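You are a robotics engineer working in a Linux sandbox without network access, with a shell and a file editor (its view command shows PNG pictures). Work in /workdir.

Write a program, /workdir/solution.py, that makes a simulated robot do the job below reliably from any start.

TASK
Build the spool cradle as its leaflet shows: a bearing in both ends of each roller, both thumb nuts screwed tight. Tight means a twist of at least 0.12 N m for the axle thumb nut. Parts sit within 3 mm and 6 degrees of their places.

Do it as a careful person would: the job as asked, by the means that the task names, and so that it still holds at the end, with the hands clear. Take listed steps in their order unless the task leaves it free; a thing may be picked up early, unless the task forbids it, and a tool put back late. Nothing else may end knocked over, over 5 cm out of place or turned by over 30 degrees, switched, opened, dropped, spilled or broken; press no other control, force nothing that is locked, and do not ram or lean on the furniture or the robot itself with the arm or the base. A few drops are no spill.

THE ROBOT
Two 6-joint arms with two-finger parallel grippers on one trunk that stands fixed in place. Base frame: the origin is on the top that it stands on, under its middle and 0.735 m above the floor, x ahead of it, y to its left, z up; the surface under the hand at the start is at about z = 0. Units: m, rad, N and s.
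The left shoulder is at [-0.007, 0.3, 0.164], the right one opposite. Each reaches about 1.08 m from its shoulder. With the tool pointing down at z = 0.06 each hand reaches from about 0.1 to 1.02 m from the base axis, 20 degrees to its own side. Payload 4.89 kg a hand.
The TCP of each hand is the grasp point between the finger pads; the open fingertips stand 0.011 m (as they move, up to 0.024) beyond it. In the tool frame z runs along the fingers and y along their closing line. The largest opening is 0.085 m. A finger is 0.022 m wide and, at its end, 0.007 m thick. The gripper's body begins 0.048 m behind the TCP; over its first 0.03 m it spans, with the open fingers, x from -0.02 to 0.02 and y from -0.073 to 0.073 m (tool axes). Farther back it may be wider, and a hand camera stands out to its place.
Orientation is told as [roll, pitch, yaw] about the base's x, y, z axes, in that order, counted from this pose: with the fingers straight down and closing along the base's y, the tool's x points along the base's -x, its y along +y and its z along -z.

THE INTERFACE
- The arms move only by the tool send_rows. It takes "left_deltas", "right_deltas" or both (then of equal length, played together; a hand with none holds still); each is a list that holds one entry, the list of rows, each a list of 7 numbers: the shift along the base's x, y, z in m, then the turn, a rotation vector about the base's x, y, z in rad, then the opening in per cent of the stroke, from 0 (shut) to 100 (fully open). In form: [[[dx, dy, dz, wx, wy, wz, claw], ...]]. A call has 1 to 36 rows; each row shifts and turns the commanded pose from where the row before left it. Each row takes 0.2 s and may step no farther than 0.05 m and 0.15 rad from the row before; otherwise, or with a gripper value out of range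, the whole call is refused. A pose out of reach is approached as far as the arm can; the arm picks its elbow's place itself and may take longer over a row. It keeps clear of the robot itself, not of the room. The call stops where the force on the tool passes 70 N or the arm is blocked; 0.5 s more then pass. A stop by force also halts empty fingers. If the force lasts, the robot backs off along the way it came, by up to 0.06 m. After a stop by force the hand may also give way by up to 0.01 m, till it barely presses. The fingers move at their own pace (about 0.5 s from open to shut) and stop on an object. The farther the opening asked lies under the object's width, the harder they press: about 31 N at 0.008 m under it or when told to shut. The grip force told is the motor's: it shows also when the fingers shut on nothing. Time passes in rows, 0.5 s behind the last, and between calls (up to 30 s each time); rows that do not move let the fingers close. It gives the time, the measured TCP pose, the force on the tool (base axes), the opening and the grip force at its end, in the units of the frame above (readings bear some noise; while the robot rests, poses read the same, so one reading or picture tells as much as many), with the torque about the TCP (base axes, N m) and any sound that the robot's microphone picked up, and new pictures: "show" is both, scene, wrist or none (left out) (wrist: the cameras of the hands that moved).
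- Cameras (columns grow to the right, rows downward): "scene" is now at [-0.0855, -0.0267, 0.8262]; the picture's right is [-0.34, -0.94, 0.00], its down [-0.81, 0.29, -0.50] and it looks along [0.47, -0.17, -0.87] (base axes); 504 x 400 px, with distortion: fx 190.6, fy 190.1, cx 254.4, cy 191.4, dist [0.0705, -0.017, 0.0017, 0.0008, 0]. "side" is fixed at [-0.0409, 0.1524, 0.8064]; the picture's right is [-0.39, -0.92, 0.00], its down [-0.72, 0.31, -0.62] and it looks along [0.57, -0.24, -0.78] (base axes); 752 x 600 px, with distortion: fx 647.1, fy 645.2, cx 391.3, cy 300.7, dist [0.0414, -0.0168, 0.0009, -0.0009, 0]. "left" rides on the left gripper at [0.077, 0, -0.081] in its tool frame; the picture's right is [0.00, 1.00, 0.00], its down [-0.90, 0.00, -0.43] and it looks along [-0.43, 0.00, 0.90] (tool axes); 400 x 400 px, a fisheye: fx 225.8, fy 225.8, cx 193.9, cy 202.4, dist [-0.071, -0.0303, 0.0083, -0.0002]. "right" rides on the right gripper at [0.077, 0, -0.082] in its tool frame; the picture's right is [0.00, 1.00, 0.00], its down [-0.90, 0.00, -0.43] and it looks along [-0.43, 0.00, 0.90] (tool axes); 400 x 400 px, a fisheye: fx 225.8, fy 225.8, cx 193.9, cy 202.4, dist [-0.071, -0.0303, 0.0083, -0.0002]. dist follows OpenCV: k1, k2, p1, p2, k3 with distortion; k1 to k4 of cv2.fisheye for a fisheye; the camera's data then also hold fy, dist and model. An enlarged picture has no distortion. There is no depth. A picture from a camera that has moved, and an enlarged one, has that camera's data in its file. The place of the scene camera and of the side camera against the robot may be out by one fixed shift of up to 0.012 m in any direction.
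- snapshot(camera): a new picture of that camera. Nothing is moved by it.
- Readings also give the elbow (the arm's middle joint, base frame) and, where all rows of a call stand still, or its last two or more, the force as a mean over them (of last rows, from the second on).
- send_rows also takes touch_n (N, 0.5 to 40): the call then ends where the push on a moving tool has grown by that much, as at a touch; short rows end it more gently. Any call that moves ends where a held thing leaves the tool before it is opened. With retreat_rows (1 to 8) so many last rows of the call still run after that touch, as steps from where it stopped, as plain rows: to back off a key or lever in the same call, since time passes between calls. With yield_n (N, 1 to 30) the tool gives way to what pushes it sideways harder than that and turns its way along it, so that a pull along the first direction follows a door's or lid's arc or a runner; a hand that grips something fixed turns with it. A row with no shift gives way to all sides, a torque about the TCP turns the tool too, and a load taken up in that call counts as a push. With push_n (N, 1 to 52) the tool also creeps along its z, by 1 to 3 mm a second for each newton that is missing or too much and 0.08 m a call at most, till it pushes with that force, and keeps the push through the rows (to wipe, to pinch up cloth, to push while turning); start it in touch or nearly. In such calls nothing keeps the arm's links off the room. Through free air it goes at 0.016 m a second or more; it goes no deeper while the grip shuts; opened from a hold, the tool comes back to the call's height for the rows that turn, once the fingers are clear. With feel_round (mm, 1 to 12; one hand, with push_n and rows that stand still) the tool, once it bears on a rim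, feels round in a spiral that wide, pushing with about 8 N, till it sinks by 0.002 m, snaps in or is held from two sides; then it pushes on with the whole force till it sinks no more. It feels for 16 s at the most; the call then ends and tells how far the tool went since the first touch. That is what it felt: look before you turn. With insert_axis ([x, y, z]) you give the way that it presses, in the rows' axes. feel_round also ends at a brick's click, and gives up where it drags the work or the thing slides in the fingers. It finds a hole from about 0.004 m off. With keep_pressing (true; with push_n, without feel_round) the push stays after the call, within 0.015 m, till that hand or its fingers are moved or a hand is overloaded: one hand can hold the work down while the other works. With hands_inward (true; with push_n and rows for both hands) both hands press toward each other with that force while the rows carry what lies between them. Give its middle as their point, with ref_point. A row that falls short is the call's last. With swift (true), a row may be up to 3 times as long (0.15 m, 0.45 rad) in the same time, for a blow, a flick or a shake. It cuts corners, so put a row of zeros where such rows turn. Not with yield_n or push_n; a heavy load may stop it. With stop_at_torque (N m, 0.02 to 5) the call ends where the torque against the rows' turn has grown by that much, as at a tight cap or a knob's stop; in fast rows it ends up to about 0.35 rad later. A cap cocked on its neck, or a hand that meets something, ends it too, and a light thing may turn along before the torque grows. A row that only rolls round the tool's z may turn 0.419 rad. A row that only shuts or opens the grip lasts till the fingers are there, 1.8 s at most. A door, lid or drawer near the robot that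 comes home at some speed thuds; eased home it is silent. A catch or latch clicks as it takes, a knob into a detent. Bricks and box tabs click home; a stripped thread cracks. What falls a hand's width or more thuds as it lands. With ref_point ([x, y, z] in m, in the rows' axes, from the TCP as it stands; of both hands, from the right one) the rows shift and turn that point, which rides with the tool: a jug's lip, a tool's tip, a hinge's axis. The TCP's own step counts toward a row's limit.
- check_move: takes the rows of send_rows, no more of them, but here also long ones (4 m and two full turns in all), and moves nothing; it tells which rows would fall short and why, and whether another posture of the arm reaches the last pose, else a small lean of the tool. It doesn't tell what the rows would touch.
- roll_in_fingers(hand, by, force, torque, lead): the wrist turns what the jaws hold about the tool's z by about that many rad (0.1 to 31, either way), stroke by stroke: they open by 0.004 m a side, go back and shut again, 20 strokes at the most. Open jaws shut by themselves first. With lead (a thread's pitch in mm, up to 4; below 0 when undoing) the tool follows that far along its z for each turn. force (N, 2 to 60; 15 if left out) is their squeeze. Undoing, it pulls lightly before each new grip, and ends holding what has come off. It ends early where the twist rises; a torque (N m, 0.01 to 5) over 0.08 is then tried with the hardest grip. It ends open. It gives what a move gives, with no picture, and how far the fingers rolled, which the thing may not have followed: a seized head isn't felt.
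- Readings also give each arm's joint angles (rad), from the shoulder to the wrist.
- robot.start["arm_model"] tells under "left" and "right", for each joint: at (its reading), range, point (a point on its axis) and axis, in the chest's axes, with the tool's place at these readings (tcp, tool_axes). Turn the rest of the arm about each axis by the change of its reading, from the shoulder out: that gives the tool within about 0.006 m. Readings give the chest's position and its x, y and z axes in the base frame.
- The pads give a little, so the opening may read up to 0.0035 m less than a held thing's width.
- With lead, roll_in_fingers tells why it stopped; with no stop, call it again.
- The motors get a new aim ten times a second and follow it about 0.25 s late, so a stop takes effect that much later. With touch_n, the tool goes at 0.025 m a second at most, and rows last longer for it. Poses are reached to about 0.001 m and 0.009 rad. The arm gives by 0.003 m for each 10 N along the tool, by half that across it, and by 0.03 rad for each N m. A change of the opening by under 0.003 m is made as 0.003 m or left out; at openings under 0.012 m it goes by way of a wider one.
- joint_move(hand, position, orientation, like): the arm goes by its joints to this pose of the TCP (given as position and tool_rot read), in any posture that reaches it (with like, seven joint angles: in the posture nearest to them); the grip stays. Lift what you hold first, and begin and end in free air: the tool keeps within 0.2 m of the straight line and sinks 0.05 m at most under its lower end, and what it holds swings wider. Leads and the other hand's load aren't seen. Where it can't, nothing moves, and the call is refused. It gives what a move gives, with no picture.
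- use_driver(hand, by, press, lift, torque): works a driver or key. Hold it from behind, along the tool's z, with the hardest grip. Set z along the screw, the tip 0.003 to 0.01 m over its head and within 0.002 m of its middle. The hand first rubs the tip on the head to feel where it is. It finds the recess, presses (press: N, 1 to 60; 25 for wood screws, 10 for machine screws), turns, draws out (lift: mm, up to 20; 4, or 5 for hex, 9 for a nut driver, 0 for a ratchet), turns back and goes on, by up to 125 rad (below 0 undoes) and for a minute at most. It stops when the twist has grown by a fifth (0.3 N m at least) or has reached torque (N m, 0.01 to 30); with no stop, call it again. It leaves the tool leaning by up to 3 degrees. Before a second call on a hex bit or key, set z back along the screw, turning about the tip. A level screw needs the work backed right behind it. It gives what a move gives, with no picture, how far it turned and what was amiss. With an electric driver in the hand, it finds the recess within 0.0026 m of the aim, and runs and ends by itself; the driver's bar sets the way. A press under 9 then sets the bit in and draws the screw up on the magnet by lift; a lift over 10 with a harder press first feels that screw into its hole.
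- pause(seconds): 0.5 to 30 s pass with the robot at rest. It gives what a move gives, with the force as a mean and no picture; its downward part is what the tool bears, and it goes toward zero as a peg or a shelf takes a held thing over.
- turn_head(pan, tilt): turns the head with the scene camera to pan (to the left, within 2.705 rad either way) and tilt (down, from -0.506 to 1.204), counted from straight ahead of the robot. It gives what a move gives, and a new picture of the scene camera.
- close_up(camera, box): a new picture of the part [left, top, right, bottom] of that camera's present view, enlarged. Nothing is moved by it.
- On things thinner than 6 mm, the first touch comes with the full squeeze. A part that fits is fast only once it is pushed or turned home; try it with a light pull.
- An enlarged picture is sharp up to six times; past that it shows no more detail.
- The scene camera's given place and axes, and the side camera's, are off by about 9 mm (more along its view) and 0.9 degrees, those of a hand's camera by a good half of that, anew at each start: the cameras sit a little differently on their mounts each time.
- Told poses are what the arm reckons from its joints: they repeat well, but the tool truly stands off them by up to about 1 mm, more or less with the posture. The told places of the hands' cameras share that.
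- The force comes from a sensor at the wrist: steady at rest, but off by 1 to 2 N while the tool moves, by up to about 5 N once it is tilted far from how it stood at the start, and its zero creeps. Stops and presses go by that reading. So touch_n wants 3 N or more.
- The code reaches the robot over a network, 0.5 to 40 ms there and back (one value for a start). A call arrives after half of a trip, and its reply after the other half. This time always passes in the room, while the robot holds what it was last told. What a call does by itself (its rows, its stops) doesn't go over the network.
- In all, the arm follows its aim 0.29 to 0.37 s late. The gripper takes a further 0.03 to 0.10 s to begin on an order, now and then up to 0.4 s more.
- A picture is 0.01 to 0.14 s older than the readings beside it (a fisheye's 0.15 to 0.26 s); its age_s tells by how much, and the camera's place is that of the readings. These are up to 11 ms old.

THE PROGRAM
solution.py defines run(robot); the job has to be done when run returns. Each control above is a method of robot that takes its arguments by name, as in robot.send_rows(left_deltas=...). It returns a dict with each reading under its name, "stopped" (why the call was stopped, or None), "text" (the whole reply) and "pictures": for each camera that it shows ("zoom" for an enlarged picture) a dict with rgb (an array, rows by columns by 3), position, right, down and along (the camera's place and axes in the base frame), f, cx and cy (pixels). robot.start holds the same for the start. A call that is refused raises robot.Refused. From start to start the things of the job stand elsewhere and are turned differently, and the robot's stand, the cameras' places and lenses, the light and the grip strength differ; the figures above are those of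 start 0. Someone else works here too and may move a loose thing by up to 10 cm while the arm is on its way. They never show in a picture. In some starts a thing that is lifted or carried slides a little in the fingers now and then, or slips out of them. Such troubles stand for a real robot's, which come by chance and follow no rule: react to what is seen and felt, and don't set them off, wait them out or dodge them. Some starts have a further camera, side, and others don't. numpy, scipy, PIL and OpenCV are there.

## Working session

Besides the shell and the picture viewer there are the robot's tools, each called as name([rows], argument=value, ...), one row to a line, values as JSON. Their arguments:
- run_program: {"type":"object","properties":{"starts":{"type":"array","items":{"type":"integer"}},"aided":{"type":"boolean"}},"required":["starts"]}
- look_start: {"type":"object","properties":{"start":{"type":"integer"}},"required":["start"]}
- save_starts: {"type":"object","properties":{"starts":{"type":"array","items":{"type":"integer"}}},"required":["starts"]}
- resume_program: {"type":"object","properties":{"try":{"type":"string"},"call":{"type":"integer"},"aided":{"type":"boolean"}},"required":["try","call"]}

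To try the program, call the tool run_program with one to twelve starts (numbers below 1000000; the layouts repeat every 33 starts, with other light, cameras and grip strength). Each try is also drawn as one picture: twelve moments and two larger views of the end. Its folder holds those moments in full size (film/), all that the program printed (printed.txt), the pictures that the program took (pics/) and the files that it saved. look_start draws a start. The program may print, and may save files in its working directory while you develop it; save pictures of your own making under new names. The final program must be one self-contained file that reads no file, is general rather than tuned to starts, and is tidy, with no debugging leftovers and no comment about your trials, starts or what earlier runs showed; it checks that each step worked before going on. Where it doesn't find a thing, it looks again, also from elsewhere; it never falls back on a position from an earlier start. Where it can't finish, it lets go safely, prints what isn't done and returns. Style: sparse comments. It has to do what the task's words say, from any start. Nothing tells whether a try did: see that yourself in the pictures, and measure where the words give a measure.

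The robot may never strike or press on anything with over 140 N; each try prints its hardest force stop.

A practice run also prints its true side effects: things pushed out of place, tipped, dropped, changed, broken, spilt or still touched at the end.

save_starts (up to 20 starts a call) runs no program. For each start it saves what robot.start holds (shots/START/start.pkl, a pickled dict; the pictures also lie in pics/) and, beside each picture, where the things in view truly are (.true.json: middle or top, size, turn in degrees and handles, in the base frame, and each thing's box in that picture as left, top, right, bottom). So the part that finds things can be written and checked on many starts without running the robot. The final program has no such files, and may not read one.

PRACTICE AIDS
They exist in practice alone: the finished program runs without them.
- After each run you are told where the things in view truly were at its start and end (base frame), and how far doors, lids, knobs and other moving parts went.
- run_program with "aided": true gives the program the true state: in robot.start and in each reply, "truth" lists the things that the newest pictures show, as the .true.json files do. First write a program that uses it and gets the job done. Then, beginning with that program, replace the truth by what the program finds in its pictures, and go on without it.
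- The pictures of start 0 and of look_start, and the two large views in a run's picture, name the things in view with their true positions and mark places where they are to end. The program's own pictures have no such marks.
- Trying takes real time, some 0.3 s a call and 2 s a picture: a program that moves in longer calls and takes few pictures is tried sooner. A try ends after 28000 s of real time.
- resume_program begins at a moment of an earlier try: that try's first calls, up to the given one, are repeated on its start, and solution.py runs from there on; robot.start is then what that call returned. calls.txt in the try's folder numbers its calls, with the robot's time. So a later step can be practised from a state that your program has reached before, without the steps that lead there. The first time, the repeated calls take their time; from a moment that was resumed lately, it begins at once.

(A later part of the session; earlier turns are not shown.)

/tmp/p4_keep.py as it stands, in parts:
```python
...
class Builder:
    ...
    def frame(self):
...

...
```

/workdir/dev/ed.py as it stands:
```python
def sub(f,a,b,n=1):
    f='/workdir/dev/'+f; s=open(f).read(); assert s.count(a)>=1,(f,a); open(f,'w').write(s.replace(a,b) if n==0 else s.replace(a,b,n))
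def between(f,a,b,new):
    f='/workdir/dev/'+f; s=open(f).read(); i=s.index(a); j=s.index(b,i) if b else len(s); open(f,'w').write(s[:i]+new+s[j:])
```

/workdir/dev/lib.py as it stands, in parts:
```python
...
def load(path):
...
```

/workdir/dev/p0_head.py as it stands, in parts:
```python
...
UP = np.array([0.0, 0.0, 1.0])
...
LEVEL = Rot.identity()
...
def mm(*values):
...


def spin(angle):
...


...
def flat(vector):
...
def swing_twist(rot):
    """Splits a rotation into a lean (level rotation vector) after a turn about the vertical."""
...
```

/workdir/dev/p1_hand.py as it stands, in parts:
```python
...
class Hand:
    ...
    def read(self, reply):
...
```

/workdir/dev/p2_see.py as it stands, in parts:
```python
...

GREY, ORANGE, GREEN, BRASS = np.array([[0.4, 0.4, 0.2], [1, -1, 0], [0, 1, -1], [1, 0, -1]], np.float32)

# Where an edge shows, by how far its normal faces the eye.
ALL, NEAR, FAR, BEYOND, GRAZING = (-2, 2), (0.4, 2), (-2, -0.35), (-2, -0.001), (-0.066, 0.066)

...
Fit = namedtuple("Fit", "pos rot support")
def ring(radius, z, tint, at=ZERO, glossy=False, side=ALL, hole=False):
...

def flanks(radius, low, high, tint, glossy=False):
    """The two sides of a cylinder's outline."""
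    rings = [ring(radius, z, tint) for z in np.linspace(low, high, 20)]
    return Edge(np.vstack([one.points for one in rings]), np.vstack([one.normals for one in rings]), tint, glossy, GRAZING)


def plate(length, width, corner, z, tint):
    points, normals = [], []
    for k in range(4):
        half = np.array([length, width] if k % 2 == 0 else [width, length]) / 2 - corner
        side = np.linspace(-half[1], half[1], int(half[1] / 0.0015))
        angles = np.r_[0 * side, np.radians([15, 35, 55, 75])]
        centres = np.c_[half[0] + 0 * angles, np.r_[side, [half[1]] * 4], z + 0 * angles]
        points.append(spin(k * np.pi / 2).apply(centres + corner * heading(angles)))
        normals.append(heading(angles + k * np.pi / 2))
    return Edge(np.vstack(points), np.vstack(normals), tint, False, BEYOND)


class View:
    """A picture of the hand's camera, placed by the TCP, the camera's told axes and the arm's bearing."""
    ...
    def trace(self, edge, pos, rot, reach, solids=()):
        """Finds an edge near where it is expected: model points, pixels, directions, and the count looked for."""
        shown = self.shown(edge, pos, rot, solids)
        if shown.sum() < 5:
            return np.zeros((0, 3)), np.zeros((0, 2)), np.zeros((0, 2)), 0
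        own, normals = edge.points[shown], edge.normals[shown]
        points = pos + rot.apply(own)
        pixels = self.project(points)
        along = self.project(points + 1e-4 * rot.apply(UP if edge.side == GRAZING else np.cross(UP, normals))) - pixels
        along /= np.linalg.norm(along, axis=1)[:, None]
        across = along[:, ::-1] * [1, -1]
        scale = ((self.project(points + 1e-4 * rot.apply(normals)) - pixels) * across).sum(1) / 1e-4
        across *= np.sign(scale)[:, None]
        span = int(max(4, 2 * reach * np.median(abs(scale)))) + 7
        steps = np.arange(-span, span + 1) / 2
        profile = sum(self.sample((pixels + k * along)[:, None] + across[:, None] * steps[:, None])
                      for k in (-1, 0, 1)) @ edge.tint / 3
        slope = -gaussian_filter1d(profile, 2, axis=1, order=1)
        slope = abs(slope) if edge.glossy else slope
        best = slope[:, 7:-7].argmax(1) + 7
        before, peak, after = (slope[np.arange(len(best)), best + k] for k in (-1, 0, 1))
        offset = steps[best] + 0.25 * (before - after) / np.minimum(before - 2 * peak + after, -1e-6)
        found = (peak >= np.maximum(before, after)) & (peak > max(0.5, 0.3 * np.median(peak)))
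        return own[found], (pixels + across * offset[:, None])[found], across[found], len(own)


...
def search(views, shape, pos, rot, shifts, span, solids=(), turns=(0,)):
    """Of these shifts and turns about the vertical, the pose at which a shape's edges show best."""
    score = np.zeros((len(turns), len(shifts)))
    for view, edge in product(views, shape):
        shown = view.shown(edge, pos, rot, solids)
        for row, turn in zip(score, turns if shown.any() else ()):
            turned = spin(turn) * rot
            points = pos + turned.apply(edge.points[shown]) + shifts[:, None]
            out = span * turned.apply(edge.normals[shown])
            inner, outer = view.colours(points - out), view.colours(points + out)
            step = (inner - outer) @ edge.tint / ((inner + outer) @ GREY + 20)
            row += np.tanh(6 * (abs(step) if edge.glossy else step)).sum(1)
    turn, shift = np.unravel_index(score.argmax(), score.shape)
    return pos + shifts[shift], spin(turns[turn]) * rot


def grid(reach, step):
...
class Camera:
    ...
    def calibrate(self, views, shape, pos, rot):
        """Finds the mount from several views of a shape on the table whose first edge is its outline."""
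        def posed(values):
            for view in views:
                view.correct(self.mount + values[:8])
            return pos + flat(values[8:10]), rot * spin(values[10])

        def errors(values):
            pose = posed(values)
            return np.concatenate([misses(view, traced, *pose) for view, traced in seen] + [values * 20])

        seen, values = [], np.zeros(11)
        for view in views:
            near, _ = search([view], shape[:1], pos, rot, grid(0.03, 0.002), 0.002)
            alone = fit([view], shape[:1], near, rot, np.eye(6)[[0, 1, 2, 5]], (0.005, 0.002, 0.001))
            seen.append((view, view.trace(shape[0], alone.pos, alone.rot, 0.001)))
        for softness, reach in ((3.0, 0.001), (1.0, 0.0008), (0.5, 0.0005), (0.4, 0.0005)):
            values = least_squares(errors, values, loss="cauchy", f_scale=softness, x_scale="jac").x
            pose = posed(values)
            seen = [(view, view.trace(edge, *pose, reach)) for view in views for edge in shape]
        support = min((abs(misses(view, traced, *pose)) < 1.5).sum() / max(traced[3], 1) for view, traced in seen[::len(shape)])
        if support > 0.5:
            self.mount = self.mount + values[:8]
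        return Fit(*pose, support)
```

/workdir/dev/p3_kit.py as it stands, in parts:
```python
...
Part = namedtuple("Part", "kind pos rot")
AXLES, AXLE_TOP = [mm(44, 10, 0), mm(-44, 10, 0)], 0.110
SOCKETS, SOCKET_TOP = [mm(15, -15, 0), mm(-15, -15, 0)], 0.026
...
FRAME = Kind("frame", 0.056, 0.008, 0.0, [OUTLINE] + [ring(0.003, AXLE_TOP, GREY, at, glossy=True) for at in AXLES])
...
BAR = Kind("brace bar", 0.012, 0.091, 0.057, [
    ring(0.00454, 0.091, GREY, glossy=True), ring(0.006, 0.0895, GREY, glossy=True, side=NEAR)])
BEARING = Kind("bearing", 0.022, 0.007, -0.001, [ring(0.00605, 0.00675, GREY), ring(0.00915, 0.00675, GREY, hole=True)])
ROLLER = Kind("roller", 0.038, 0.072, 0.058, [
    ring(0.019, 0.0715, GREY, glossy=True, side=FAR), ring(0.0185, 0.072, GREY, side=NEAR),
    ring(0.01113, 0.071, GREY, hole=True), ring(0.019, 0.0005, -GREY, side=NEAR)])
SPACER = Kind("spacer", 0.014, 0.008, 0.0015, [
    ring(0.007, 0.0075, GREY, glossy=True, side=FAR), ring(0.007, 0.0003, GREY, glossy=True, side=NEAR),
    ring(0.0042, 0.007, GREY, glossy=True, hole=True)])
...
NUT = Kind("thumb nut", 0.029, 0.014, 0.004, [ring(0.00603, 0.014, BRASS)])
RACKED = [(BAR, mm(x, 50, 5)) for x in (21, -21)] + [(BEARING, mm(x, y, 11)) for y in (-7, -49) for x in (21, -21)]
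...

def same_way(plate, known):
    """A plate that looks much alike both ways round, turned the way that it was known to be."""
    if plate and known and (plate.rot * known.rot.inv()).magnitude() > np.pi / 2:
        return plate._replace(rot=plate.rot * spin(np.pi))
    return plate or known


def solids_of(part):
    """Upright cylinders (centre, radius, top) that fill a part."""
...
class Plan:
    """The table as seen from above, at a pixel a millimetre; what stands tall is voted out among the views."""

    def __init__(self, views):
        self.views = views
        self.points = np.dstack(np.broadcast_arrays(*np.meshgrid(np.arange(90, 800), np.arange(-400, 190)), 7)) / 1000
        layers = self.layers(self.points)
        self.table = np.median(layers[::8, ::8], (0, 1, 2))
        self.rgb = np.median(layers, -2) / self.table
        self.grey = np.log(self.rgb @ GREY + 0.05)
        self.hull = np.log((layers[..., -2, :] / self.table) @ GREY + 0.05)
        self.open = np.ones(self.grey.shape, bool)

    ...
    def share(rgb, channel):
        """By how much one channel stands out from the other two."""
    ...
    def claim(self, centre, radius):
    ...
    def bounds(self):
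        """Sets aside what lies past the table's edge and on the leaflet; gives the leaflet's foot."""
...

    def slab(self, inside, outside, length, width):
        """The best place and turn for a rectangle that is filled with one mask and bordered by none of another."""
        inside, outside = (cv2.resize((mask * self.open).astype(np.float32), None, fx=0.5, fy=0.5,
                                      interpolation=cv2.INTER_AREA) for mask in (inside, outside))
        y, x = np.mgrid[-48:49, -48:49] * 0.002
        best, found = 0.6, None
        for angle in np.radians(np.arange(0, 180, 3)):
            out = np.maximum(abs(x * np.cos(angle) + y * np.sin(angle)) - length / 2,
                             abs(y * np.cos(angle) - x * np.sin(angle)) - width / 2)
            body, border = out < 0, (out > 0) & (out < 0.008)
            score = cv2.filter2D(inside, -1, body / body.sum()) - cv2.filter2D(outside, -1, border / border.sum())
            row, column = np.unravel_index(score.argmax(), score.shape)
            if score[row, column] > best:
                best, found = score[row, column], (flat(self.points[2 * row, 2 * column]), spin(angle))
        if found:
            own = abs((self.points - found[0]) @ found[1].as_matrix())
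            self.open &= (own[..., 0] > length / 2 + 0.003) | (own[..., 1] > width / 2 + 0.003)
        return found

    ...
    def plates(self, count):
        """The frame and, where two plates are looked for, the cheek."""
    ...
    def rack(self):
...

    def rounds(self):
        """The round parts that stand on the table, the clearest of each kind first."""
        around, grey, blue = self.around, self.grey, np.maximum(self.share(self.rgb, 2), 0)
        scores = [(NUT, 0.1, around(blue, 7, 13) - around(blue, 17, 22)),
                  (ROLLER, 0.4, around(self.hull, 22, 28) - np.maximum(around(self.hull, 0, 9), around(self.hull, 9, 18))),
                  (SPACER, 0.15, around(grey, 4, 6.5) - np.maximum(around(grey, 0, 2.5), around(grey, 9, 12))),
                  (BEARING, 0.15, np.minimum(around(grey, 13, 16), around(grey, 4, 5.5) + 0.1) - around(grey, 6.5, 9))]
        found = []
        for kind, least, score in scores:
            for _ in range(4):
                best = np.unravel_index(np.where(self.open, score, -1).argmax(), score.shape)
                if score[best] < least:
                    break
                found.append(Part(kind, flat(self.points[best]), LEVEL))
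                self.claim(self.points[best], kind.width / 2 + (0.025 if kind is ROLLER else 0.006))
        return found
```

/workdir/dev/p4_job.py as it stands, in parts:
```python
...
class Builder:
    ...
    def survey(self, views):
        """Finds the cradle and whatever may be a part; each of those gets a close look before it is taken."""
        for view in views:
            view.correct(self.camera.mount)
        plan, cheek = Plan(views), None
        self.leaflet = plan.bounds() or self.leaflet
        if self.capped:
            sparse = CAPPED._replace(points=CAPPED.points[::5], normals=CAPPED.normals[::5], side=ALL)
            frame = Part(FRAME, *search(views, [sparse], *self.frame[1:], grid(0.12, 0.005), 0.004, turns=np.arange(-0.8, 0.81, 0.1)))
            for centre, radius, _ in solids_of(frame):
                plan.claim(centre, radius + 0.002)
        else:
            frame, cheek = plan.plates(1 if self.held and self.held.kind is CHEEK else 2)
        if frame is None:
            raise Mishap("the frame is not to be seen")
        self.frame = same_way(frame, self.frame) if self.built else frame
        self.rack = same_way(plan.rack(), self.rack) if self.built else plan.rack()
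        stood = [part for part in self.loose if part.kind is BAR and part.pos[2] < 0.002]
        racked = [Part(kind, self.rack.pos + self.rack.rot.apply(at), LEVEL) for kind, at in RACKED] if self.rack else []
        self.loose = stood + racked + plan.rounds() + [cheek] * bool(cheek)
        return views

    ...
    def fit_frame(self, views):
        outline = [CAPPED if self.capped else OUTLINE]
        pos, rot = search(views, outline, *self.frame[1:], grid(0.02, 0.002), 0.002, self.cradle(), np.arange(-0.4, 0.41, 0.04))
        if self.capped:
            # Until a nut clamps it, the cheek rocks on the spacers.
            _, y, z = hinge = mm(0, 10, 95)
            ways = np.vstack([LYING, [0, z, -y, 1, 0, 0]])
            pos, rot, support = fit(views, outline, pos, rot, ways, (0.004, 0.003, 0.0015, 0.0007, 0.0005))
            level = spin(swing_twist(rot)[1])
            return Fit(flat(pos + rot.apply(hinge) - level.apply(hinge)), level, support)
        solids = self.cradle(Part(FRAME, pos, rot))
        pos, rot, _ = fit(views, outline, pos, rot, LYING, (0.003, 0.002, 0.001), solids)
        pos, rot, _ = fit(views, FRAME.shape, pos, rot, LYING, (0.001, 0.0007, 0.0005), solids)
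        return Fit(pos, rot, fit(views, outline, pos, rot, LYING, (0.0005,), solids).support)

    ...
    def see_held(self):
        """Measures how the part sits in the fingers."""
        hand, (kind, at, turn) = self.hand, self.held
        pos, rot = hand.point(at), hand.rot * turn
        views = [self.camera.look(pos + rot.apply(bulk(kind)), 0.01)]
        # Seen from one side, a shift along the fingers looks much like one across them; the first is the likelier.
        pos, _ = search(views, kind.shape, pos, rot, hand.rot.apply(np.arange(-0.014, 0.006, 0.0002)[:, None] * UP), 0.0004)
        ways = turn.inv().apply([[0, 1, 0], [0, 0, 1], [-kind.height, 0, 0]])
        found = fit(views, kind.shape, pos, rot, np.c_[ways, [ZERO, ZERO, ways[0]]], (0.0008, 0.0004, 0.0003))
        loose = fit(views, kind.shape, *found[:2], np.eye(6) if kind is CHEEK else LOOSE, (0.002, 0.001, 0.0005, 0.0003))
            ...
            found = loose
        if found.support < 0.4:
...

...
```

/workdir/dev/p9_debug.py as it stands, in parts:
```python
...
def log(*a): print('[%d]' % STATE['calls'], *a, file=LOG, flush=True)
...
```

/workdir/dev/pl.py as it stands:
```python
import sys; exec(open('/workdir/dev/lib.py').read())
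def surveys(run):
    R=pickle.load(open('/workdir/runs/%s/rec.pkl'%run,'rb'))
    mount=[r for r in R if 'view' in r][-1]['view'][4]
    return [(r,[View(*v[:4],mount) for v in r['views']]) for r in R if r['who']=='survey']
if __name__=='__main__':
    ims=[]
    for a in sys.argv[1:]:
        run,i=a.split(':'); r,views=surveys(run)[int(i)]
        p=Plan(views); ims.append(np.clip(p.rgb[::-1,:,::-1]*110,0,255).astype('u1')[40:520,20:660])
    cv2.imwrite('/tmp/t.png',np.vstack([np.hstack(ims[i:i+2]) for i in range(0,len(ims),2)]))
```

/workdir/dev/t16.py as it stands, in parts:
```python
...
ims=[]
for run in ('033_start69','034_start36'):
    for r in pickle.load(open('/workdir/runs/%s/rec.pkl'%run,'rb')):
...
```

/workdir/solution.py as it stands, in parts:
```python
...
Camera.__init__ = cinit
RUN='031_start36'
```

View /tmp/t.png

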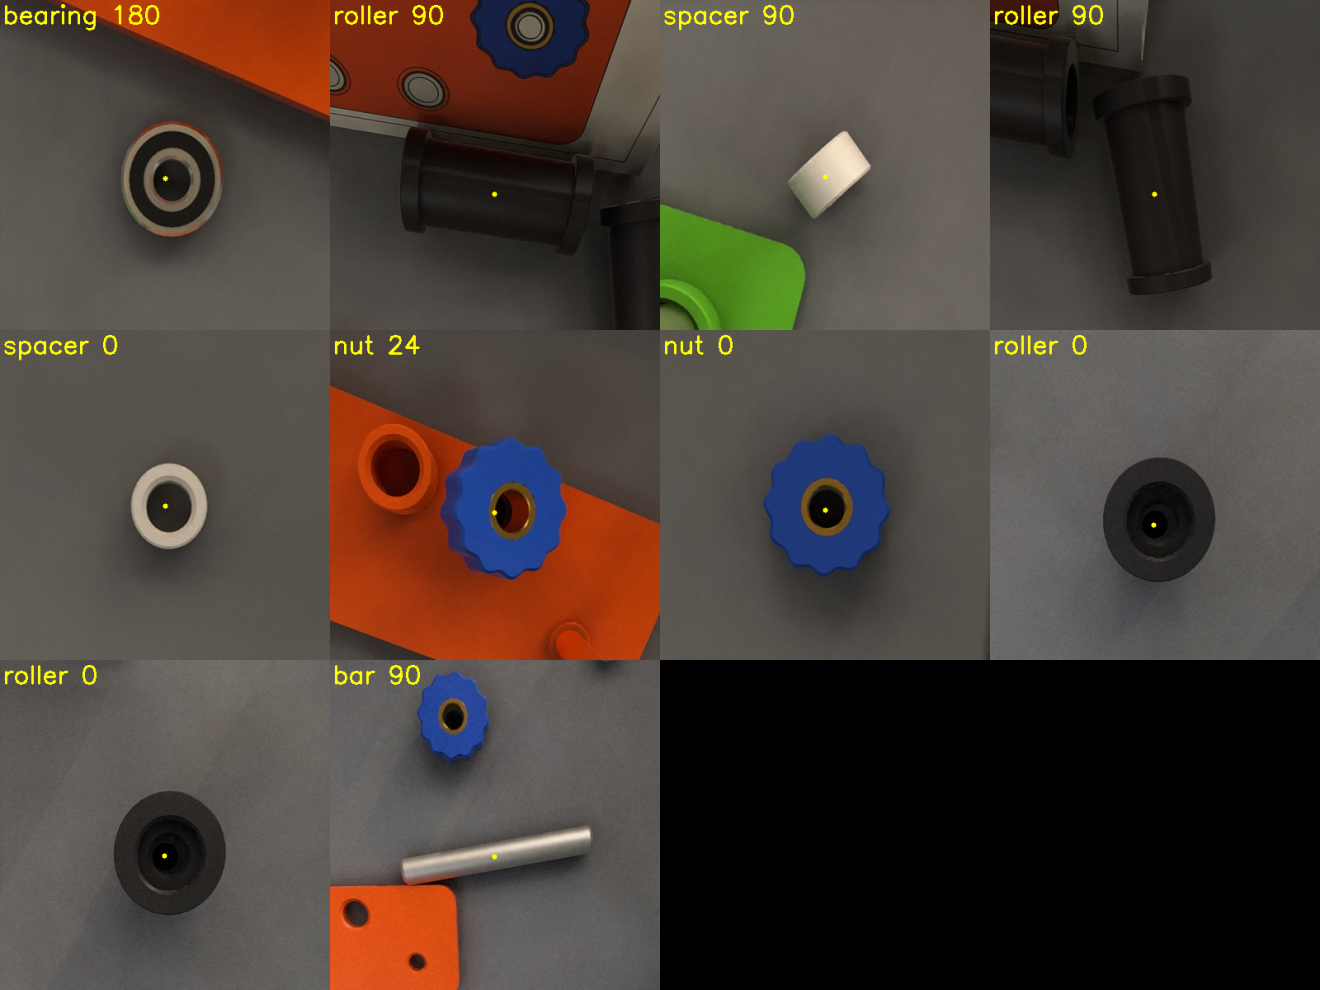

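```bash
cd /workdir/dev && cp p4_job.py old_p4_v5.txt && cat > /tmp/e.py <<'EOF'
import sys; sys.path.insert(0,'/workdir/dev')
from ed import *
f='p2_see.py'
sub(f,'''GREY, ORANGE, GREEN, BRASS = np.array([[0.4, 0.4, 0.2], [1, -1, 0], [0, 1, -1], [1, 0, -1]], np.float32)''',
 '''GREY, ORANGE, GREEN, BRASS = np.array([[0.4, 0.4, 0.2], [1, -1, 0], [0, 1, -1], [1, 0, -1]], np.float32)''')
sub(f,'ALL, NEAR, FAR, BEYOND, GRAZING = (-2, 2), (0.4, 2), (-2, -0.35), (-2, -0.001), (-0.066, 0.066)','ALL, NEAR, FAR, BEYOND = (-2, 2), (0.4, 2), (-2, -0.35), (-2, -0.001)')
between(f,'def flanks(','def plate(','')
sub(f,'rot.apply(UP if edge.side == GRAZING else np.cross(UP, normals))','rot.apply(np.cross(UP, normals))')
sub(f,'''    score = np.zeros((len(turns), len(shifts)))
    for view, edge in product(views, shape):
        shown = view.shown(edge, pos, rot, solids)
''','''    score, count = np.zeros((len(turns), len(shifts))), 1
    for view, edge in product(views, shape):
        shown = view.shown(edge, pos, rot, solids)
        count += shown.sum()
''')
sub(f,'return pos + shifts[shift], spin(turns[turn]) * rot','return Fit(pos + shifts[shift], spin(turns[turn]) * rot, score.max() / count)')
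sub(f,'near, _ = search([view], shape[:1], pos, rot, grid(0.03, 0.002), 0.002)','near = search([view], shape[:1], pos, rot, grid(0.03, 0.002), 0.002).pos')
f='p3_kit.py'
sub(f,'''def same_way(''','''def silhouette(kind, lying):
    """A round part's outline from above, about the point under its middle; lying, it runs along x."""
    tint, glossy = {NUT.name: (-BRASS, False), ROLLER.name: (-GREY, False)}.get(kind.name, (GREY, True))
    if not lying:
        return ring(0.49 * kind.width, kind.height, tint, glossy=glossy)
    width = 0.034 if kind is ROLLER else 0.95 * kind.width
    return plate(kind.height, width, 0.001, kind.width / 2, tint)._replace(glossy=glossy, side=ALL)


def same_way(''')
sub(f,'''    def __init__(self, views):
        self.views = views
        self.points = np.dstack(np.broadcast_arrays(*np.meshgrid(np.arange(90, 800), np.arange(-400, 190)), 7)) / 1000
''','''    def __init__(self, views, height=7):
        self.views = views
        self.points = np.dstack(np.broadcast_arrays(*np.meshgrid(np.arange(90, 800), np.arange(-400, 190)), height)) / 1000
''')
sub(f,'def slab(self, inside, outside, length, width):','def slab(self, inside, outside, length, width, least=0.6):')
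sub(f,'best, found = 0.6, None','best, found = least, None')
sub(f,'''    def rounds(self):''','''    def patches(self, kind):
        """Places that have the colour and size of a round part, however it lies."""
        if kind is NUT:
            mask = self.share(self.rgb, 2) > 0.1
        else:
            tone = -self.hull if kind is ROLLER else np.log(self.rgb[..., 2] + 0.05)
            tone = np.clip(128 + 50 * tone, 0, 255).astype(np.uint8)
            mask = (tone - 10.0 > cv2.medianBlur(tone, 151 if kind is ROLLER else 41)) & (self.share(self.rgb, 2) < 0.1)
            mask = cv2.morphologyEx(mask.astype(np.uint8), cv2.MORPH_CLOSE, np.ones((5, 5)))
        found = [self.slab(mask, mask, kind.height, kind.width, 0.35) for _ in range(3)]
        return [slab[0] for slab in found if slab]

    def rounds(self):''')
f='p4_job.py'
sub(f,"Part(FRAME, *search(views, [sparse], *self.frame[1:], grid(0.12, 0.005), 0.004, turns=np.arange(-0.8, 0.81, 0.1)))","Part(FRAME, *search(views, [sparse], *self.frame[1:], grid(0.12, 0.005), 0.004, (), np.arange(-0.8, 0.81, 0.1))[:2])")
sub(f,"pos, rot = search(","pos, rot, _ = search(",0)
sub(f,"pos, _ = search(","pos, _, _ = search(",0)
EOF
python3 /tmp/e.py && cat > t17.py <<'EOF'
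exec(open('/workdir/dev/pl.py').read().split("if __name__")[0])
import time
K={'bearing':BEARING,'roller':ROLLER,'spacer':SPACER,'nut':NUT,'bar':BAR}
for run in ('033_start69','034_start36'):
    for r in pickle.load(open('/workdir/runs/%s/rec.pkl'%run,'rb')):
        if r['who']=='top':
            v=View(*r['view']); t=r['truth']; c=np.array(t['centre']); k0=K[t['name'].split()[-1]]
            if run[2]=='4' and k0 not in (BAR,ROLLER): continue
            for kind in [k0]+([SPACER,BEARING] if k0 is BAR or k0 is NUT else []):
              out=[]
              for lying in (0,1):
                t0=time.time(); size=max(kind.width,kind.height)
                f=search([v],[silhouette(kind,lying)],flat(c)+mm(2,-2,8 if c[2]>0.03 and kind is NUT else 0),LEVEL,grid(0.008,0.001),0.08*kind.width,(),np.arange(0,np.pi,0.003/size) if lying else (0,))
                out.append('%s yaw%.0f s%.2f %.1fs'%((f.pos-c)[:2]*1e3,np.degrees(swing_twist(f.rot)[1]),f.support,time.time()-t0))
              print(k0.name,t['tilt'],kind.name,out)
for a in ('032_start66','032_start69','032_start73','032_start75','031_start36','031_start44'):
    r,views=surveys(a)[-1]; print(a,[(t['name'].split()[-1],(np.array(t['centre'])*1e3).astype(int).tolist(),t['tilt']) for t in r['truth'].values() if t['tilt']>5 or (t['centre'][0]<0.56 and 0.012<t['centre'][2]<0.035)])
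    for z in (7,20):
        t0=time.time(); p=Plan(views,z); p.bounds(); op=p.open.copy(); row=[]
        for kind in (BAR,BEARING,ROLLER,SPACER,NUT):
            p.open=op.copy(); row.append(kind.name[:3]+' '+' '.join('%d,%d'%tuple(q[:2]*1e3) for q in p.patches(kind)))
        print('  ',z,' | '.join(row),'%.1fs'%(time.time()-t0))
EOF
python3 t17.py
```

```text
bearing 180 bearing ['[-2.  2.] yaw0 s0.89 0.0s', '[0. 1.] yaw172 s0.89 0.0s']
roller 90 roller ['[10. -3.] yaw0 s0.58 0.0s', '[1. 0.] yaw172 s0.86 0.1s']
spacer 90 spacer ['[-1.  0.] yaw0 s0.66 0.0s', '[-1. -1.] yaw123 s0.90 0.0s']
roller 90 roller ['[-4. -7.] yaw0 s0.42 0.0s', '[-1.  1.] yaw100 s0.85 0.2s']
spacer 0 spacer ['[0. 0.] yaw0 s0.96 0.0s', '[-1.  0.] yaw147 s0.95 0.0s']
thumb nut 24 thumb nut ['[-3. -1.] yaw0 s0.98 0.0s', '[0. 3.] yaw59 s0.83 0.0s']
thumb nut 24 spacer ['[-4. -2.] yaw0 s0.43 0.0s', '[ 3. -2.] yaw86 s0.66 0.0s']
thumb nut 24 bearing ['[-6.  6.] yaw0 s0.47 0.0s', '[-4.  5.] yaw0 s0.68 0.0s']
thumb nut 0 thumb nut ['[0. 1.] yaw0 s0.98 0.0s', '[-1. -2.] yaw53 s0.66 0.0s']
thumb nut 0 spacer ['[ 0. -1.] yaw0 s0.64 0.0s', '[-3.  6.] yaw25 s0.64 0.0s']
thumb nut 0 bearing ['[-6.  2.] yaw0 s0.49 0.0s', '[-6.  4.] yaw55 s0.66 0.0s']
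roller 0 roller ['[1. 1.] yaw0 s0.94 0.0s', '[8. 6.] yaw62 s0.41 0.1s']
roller 0 roller ['[0. 2.] yaw0 s0.93 0.0s', '[10.  6.] yaw45 s0.38 0.1s']
brace bar 90 brace bar ['[-6.  1.] yaw0 s0.56 0.0s', '[0. 0.] yaw9 s0.83 0.2s']
brace bar 90 spacer ['[-5. -1.] yaw0 s0.57 0.0s', '[-2.  2.] yaw98 s0.65 0.0s']
brace bar 90 bearing ['[0. 3.] yaw0 s0.55 0.0s', '[-1. -2.] yaw102 s0.77 0.0s']
032_start66 []
   7 bra  | bea 626,-118 110,-342 340,-230 | rol 586,-192 628,-202 278,-276 | spa 308,-212 332,-198 632,-116 | thu 320,-286 322,-272 242,-264 8.5s
   20 bra 632,-30 | bea 116,-330 624,-116 662,-70 | rol 598,-200 110,-356 280,-272 | spa 116,-334 116,-318 280,-214 | thu 248,-258 236,-272 318,-278 8.7s
032_start69 [('bearing', [500, -118, 4], 180), ('roller', [366, -270, 19], 90), ('spacer', [578, -93, 6], 90), ('roller', [298, -233, 19], 90), ('nut', [463, -173, 34], 24), ('pot', [55, 85, 30], 0)]
   7 bra 466,-170 628,-2 | bea 450,-162 100,-382 504,-180 | rol 374,-262 288,-202 300,-250 | spa 576,-94 110,-308 100,-386 | thu 168,0 152,6 456,-182 8.9s
   20 bra 470,-168 628,8 | bea 446,-156 656,-22 504,-178 | rol 380,-258 312,-250 294,-202 | spa 612,-66 572,-94 106,-370 | thu 458,-176 172,-4 160,6 8.8s
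032_start73 []
   7 bra 578,2 | bea 112,-220 108,-172 658,-26 | rol 136,-182 90,-194 402,-16 | spa 110,-172 112,-216 578,22 | thu 212,-118 206,-134 9.0s
   20 bra  | bea 652,-28 622,-88 110,-172 | rol 148,-178 90,-192 402,-14 | spa 466,-22 622,-88 574,-12 | thu 210,-126 220,-116 9.1s
032_start75 [('roller', [483, -128, 23], 96), ('nut', [418, -85, 15], 0), ('pot', [55, 85, 30], 0)]
   7 bra  | bea 606,-126 566,-34 622,-60 | rol 322,-250 500,-114 468,-132 | spa 606,-126 456,-130 616,-60 | thu 418,-80 514,-214 500,-222 9.0s
   20 bra  | bea 602,-124 614,-60 566,-38 | rol 314,-244 500,-116 458,-122 | spa 602,-124 90,-400 612,-56 | thu 514,-208 420,-78 414,-94 8.9s
031_start36 [('bar', [396, -33, 6], 90), ('pot', [55, 85, 30], 0)]
   7 bra 396,-34 | bea 362,-40 386,-36 410,-32 | rol 288,-198 274,10 680,-326 | spa 678,12 468,-194 432,-28 | thu 164,4 148,10 420,-82 9.4s
   20 bra 396,-36 | bea 426,-32 400,-36 374,-38 | rol 284,-194 272,8 130,-360 | spa 470,-192 666,10 112,-328 | thu 168,0 154,10 418,-80 9.1s
031_start44 [('bearing', [354, -182, 15], 1), ('bearing', [406, -111, 15], 0), ('roller', [222, -164, 19], 90), ('pot', [55, 85, 30], 0)]
   7 bra 362,82 | bea 398,-148 108,-340 390,84 | rol 670,-120 406,-112 520,-276 | spa 686,-144 108,-348 110,-334 | thu 166,-44 152,-34 512,-150 8.6s
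   20 bra 358,78 362,-178 | bea 112,-326 412,-122 384,80 | rol 408,-110 514,-272 90,-358 | spa 676,-140 112,-328 412,-122 | thu 170,-44 156,-34 510,-148 8.5s
```

```bash
cd /workdir/dev && cat > /tmp/e.py <<'EOF'
import sys; sys.path.insert(0,'/workdir/dev')
from ed import *
f='p3_kit.py'
sub(f,'def slab(self, inside, outside, length, width, least=0.6):','def slab(self, inside, outside, length, width):')
sub(f,'best, found = least, None','best, found = 0.6, None')
between(f,'    def patches(self, kind):','    def rounds(self):','''    def patches(self, kind):
        """Places that stand out in a round part's colour and size, however it lies; with how much they do."""
        blue = self.share(self.rgb, 2).clip(0)
        tone = 3 * blue if kind is NUT else -self.grey if kind is ROLLER else np.log(self.rgb[..., 2] + 0.3) - 3 * blue
        tone, score = cv2.resize(tone.astype(np.float32), None, fx=0.5, fy=0.5, interpolation=cv2.INTER_AREA), -1
        spot = np.dstack(np.broadcast_arrays(*np.mgrid[-32:33, -32:33][::-1], 0)) * 0.002
        for angle in np.arange(0, np.pi, 0.4 * kind.width / max(kind.width, 1.5 * kind.height)):
            own = (spot @ spin(angle).as_matrix())[..., :2]
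            out = abs(own) - [kind.height / 2, kind.width / 2]
            areas = [out.max(-1) < 0] + [(abs(out[..., k] - 0.005) < 0.003) & (out[..., 1 - k] < 0) & (way * own[..., k] > 0)
                                         for k in (0, 1) for way in (1, -1)]
            body, *borders = (cv2.filter2D(tone, -1, area / area.sum()) for area in areas)
            score = np.maximum(score, body - 0.4 * np.maximum(*borders[:2]) - 0.6 * np.maximum(*borders[2:]))
        found = []
        for _ in range(3):
            best = np.unravel_index(np.where(self.open[::2, ::2], score, -1).argmax(), score.shape)
            found.append((score[best], self.points[::2, ::2][best]))
            self.claim(found[-1][1], max(kind.width, kind.height) / 2 + 0.006)
        return found

''')
EOF
python3 /tmp/e.py && cat > t18.py <<'EOF'
exec(open('/workdir/dev/pl.py').read().split("if __name__")[0])
import time
for a in ('032_start66','032_start69','032_start73','032_start75','031_start36','031_start44'):
    r,views=surveys(a)[-1]; print(a,[(t['name'].split()[-1],(np.array(t['centre'])*1e3).astype(int).tolist(),t['tilt']) for t in r['truth'].values() if t['tilt']>5 or (t['centre'][0]<0.56 and 0.012<t['centre'][2]<0.035)])
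    p=Plan(views); p.bounds(); op=p.open.copy(); fr,ch=p.plates(2); rk=p.rack(); rd=p.rounds()
    known=[s[:2] for s in solids_of(fr) if s[2]>0.01]+[(rk.pos+rk.rot.apply(at),0.012) for _,at in RACKED]+([(ch.pos+ch.rot.apply(at),0.006) for at in AXLES+SOCKETS] if ch else [])+[(q.pos,0.008) for q in rd if q.kind in (SPACER,BEARING)]
    for z in (7,20):
        t0=time.time(); p=Plan(views,z); p.open=op&(p.points[...,0]>0.12)&(p.points[...,1]>-0.34)
        for c,rad in known: p.claim(c,rad+0.003)
        op2=p.open.copy(); row=[]
        for kind in (BAR,BEARING,ROLLER,SPACER,NUT):
            p.open=op2.copy(); row.append(kind.name[:3]+' '+' '.join('%d,%d:%d'%(*q[:2]*1e3,s*100) for s,q in p.patches(kind) if s>0.05))
        print('  ',z,' | '.join(row),'%.1fs'%(time.time()-t0))
EOF
python3 t18.py
```

```text
032_start66 []
   7 bra 358,-318:24 310,-222:23 262,76:20 | bea 304,-216:32 290,78:23 634,-116:22 | rol 602,-202:37 302,-282:24 338,-170:17 | spa 306,-214:35 242,-268:20 292,-200:20 | thu 322,-280:42 242,-264:38 236,-284:20 4.8s
   20 bra 406,-334:30 340,-324:28 490,-320:25 | bea 406,-334:38 440,-328:37 386,-338:35 | rol 600,-196:34 304,-278:23 340,-168:16 | spa 430,-330:40 410,-334:38 444,-328:38 | thu 322,-274:39 242,-258:32 236,-278:14 4.8s
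032_start69 [('bearing', [500, -118, 4], 180), ('roller', [366, -270, 19], 90), ('spacer', [578, -93, 6], 90), ('roller', [298, -233, 19], 90), ('nut', [463, -173, 34], 24), ('pot', [55, 85, 30], 0)]
   7 bra 560,-114:30 410,-216:29 432,-68:24 | bea 574,-96:33 450,4:29 510,4:23 | rol 340,-262:27 508,-126:19 378,-280:19 | spa 576,-94:55 468,-188:33 480,-8:20 | thu 168,0:41 456,-184:29 148,6:20 4.8s
   20 bra 458,-294:32 560,-112:29 414,-214:28 | bea 458,-294:36 432,-290:33 476,-296:27 | rol 338,-258:31 380,-270:20 508,-124:16 | spa 572,-94:33 458,-294:29 472,-296:29 | thu 166,0:34 458,-184:32 4.8s
032_start73 []
   7 bra 378,-268:27 404,-78:21 560,-38:19 | bea 398,-184:30 580,-2:23 468,-18:23 | rol 122,-192:50 420,-24:45 408,-184:18 | spa 388,-172:30 398,-186:29 578,-6:19 | thu 210,-124:54 4.9s
   20 bra 348,-286:33 398,-302:26 280,-266:22 | bea 352,-288:43 332,-282:43 372,-294:42 | rol 122,-188:47 420,-26:38 410,-178:18 | spa 338,-284:46 352,-288:45 372,-294:44 | thu 212,-122:48 5.0s
032_start75 [('roller', [483, -128, 23], 96), ('nut', [418, -85, 15], 0), ('pot', [55, 85, 30], 0)]
   7 bra 406,-56:37 340,-52:31 348,-180:26 | bea 426,-94:30 328,4:29 358,14:25 | rol 326,-254:45 488,-124:38 618,-116:14 | spa 356,18:34 426,-94:19 366,-60:18 | thu 416,-80:40 512,-212:35 520,-232:11 4.8s
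   20 bra 354,-178:27 392,-292:25 504,-64:21 | bea 382,-292:38 466,-294:32 400,-292:27 | rol 482,-120:44 326,-248:43 426,-92:14 | spa 378,-292:41 392,-292:37 406,-292:34 | thu 418,-78:37 514,-208:32 520,-228:12 4.8s
031_start36 [('bar', [396, -33, 6], 90), ('pot', [55, 85, 30], 0)]
   7 bra 396,-34:34 322,-258:28 560,-116:25 | bea 426,-32:40 400,-34:38 380,-38:34 | rol 286,-204:63 276,16:45 480,-288:26 | spa 402,-34:47 388,-36:46 432,-30:43 | thu 164,6:37 420,-82:32 402,-92:21 4.8s
   20 bra 324,-252:28 392,-36:26 558,-114:24 | bea 364,-38:31 452,-294:28 382,-38:26 | rol 290,-200:58 272,8:46 478,-286:27 | spa 376,-40:31 452,-294:31 362,-40:29 | thu 414,-84:35 162,4:33 4.7s
031_start44 [('bearing', [354, -182, 15], 1), ('bearing', [406, -111, 15], 0), ('roller', [222, -164, 19], 90), ('pot', [55, 85, 30], 0)]
   7 bra 302,-164:29 570,-148:19 178,-96:18 | bea 636,-220:31 348,-186:27 324,76:26 | rol 222,-158:48 406,-118:44 642,-220:21 | spa 346,-180:31 364,82:28 396,-146:26 | thu 166,-42:37 512,-148:37 522,-166:18 4.6s
   20 bra 306,-160:27 246,-332:23 768,46:17 | bea 362,-180:35 344,-178:34 212,-338:28 | rol 224,-154:51 412,-104:44 634,-214:21 | spa 344,-180:51 262,-330:34 238,-334:32 | thu 164,-40:37 514,-152:35 4.6s
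```

```bash
cd /workdir/dev && cat > /tmp/e.py <<'EOF'
import sys; sys.path.insert(0,'/workdir/dev')
from ed import *
f='p3_kit.py'
sub(f,'''            score = np.maximum(score, body - 0.4 * np.maximum(*borders[:2]) - 0.6 * np.maximum(*borders[2:]))
''','''            along, across = body - np.maximum(*borders[:2]), body - np.maximum(*borders[2:])
            score = np.maximum(score, 0.6 * across + 0.4 * np.minimum(along, across))
''')
EOF
python3 /tmp/e.py; sed -i 's/p.open=op&/p.open=(cv2.erode(op.astype("u1"),np.ones((3*z-16,3*z-16)))>0)\&/' t18.py; python3 t18.py
```

```text
032_start66 []
   7 bra 310,-222:16 268,76:14 338,76:13 | bea 304,-216:32 290,78:23 634,-116:22 | rol 602,-202:37 338,-170:17 300,-278:16 | spa 306,-214:35 242,-268:20 292,-200:20 | thu 322,-280:42 242,-264:38 236,-284:20 4.7s
   20 bra 304,-216:18 356,-260:8 392,68:7 | bea 304,-212:29 284,-212:21 628,-118:20 | rol 600,-196:34 336,-166:15 304,-276:15 | spa 304,-210:29 296,-188:23 280,-216:23 | thu 322,-274:39 242,-258:32 236,-278:14 4.7s
032_start69 [('bearing', [500, -118, 4], 180), ('roller', [366, -270, 19], 90), ('spacer', [578, -93, 6], 90), ('roller', [298, -233, 19], 90), ('nut', [463, -173, 34], 24), ('pot', [55, 85, 30], 0)]
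   7 bra 606,70:10 628,-40:9 658,52:8 | bea 574,-96:30 450,4:29 510,4:23 | rol 340,-264:24 508,-126:19 384,-274:17 | spa 576,-94:53 468,-188:33 480,-8:20 | thu 168,0:41 456,-184:29 148,6:20 5.0s
   20 bra 650,48:9 576,-20:7 598,66:7 | bea 452,-160:20 572,-94:19 290,-220:18 | rol 324,-244:22 508,-124:16 166,-8:12 | spa 572,-94:31 470,-180:23 448,-162:22 | thu 166,0:34 458,-184:30 5.1s
032_start73 []
   7 bra 590,42:10 578,-10:10 444,74:10 | bea 398,-184:30 580,-2:23 468,-18:23 | rol 122,-192:50 420,-26:42 408,-184:18 | spa 388,-172:30 398,-186:29 578,-6:19 | thu 210,-124:54 4.9s
   20 bra 594,-20:7 616,40:7 440,-82:7 | bea 390,-168:29 576,6:17 466,-14:17 | rol 122,-188:47 420,-26:38 410,-178:18 | spa 386,-168:33 392,-182:28 686,-68:15 | thu 212,-122:48 4.8s
032_start75 [('roller', [483, -128, 23], 96), ('nut', [418, -85, 15], 0), ('pot', [55, 85, 30], 0)]
   7 bra 358,4:10 354,-288:10 376,-56:9 | bea 426,-94:30 328,4:29 358,14:25 | rol 320,-262:42 490,-124:35 342,-226:15 | spa 356,18:34 426,-94:19 366,-60:18 | thu 416,-80:40 512,-212:35 520,-232:11 4.8s
   20 bra 394,-58:9 532,-84:8 422,64:7 | bea 402,-84:25 426,-96:21 398,-122:19 | rol 482,-120:42 320,-256:37 422,-268:13 | spa 426,-94:31 408,-118:14 354,16:13 | thu 418,-78:37 514,-208:32 520,-228:12 4.9s
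031_start36 [('bar', [396, -33, 6], 90), ('pot', [55, 85, 30], 0)]
   7 bra 394,-34:33 476,-228:11 342,-40:9 | bea 426,-32:40 390,-36:34 362,-38:32 | rol 286,-204:62 276,18:42 482,-284:23 | spa 402,-34:47 388,-36:46 432,-30:43 | thu 164,6:37 420,-82:32 402,-92:21 4.9s
   20 bra 394,-36:25 476,-228:10 602,66:8 | bea 364,-38:31 382,-38:26 400,-36:21 | rol 292,-198:48 272,6:39 620,-68:16 | spa 376,-40:31 362,-40:29 468,-196:27 | thu 414,-84:35 162,4:33 4.7s
031_start44 [('bearing', [354, -182, 15], 1), ('bearing', [406, -111, 15], 0), ('roller', [222, -164, 19], 90), ('pot', [55, 85, 30], 0)]
   7 bra 338,78:13 390,80:10 314,-178:8 | bea 636,-220:31 348,-186:27 324,76:26 | rol 222,-158:47 404,-118:43 642,-220:21 | spa 346,-180:31 364,82:28 396,-146:26 | thu 166,-42:37 512,-148:37 522,-166:18 4.6s
   20 bra 314,-172:8 304,66:7 424,-200:6 | bea 362,-180:35 344,-178:34 634,-220:18 | rol 220,-154:50 412,-104:44 634,-214:21 | spa 344,-180:51 362,-182:29 396,-144:21 | thu 164,-40:37 514,-152:35 4.7s
```

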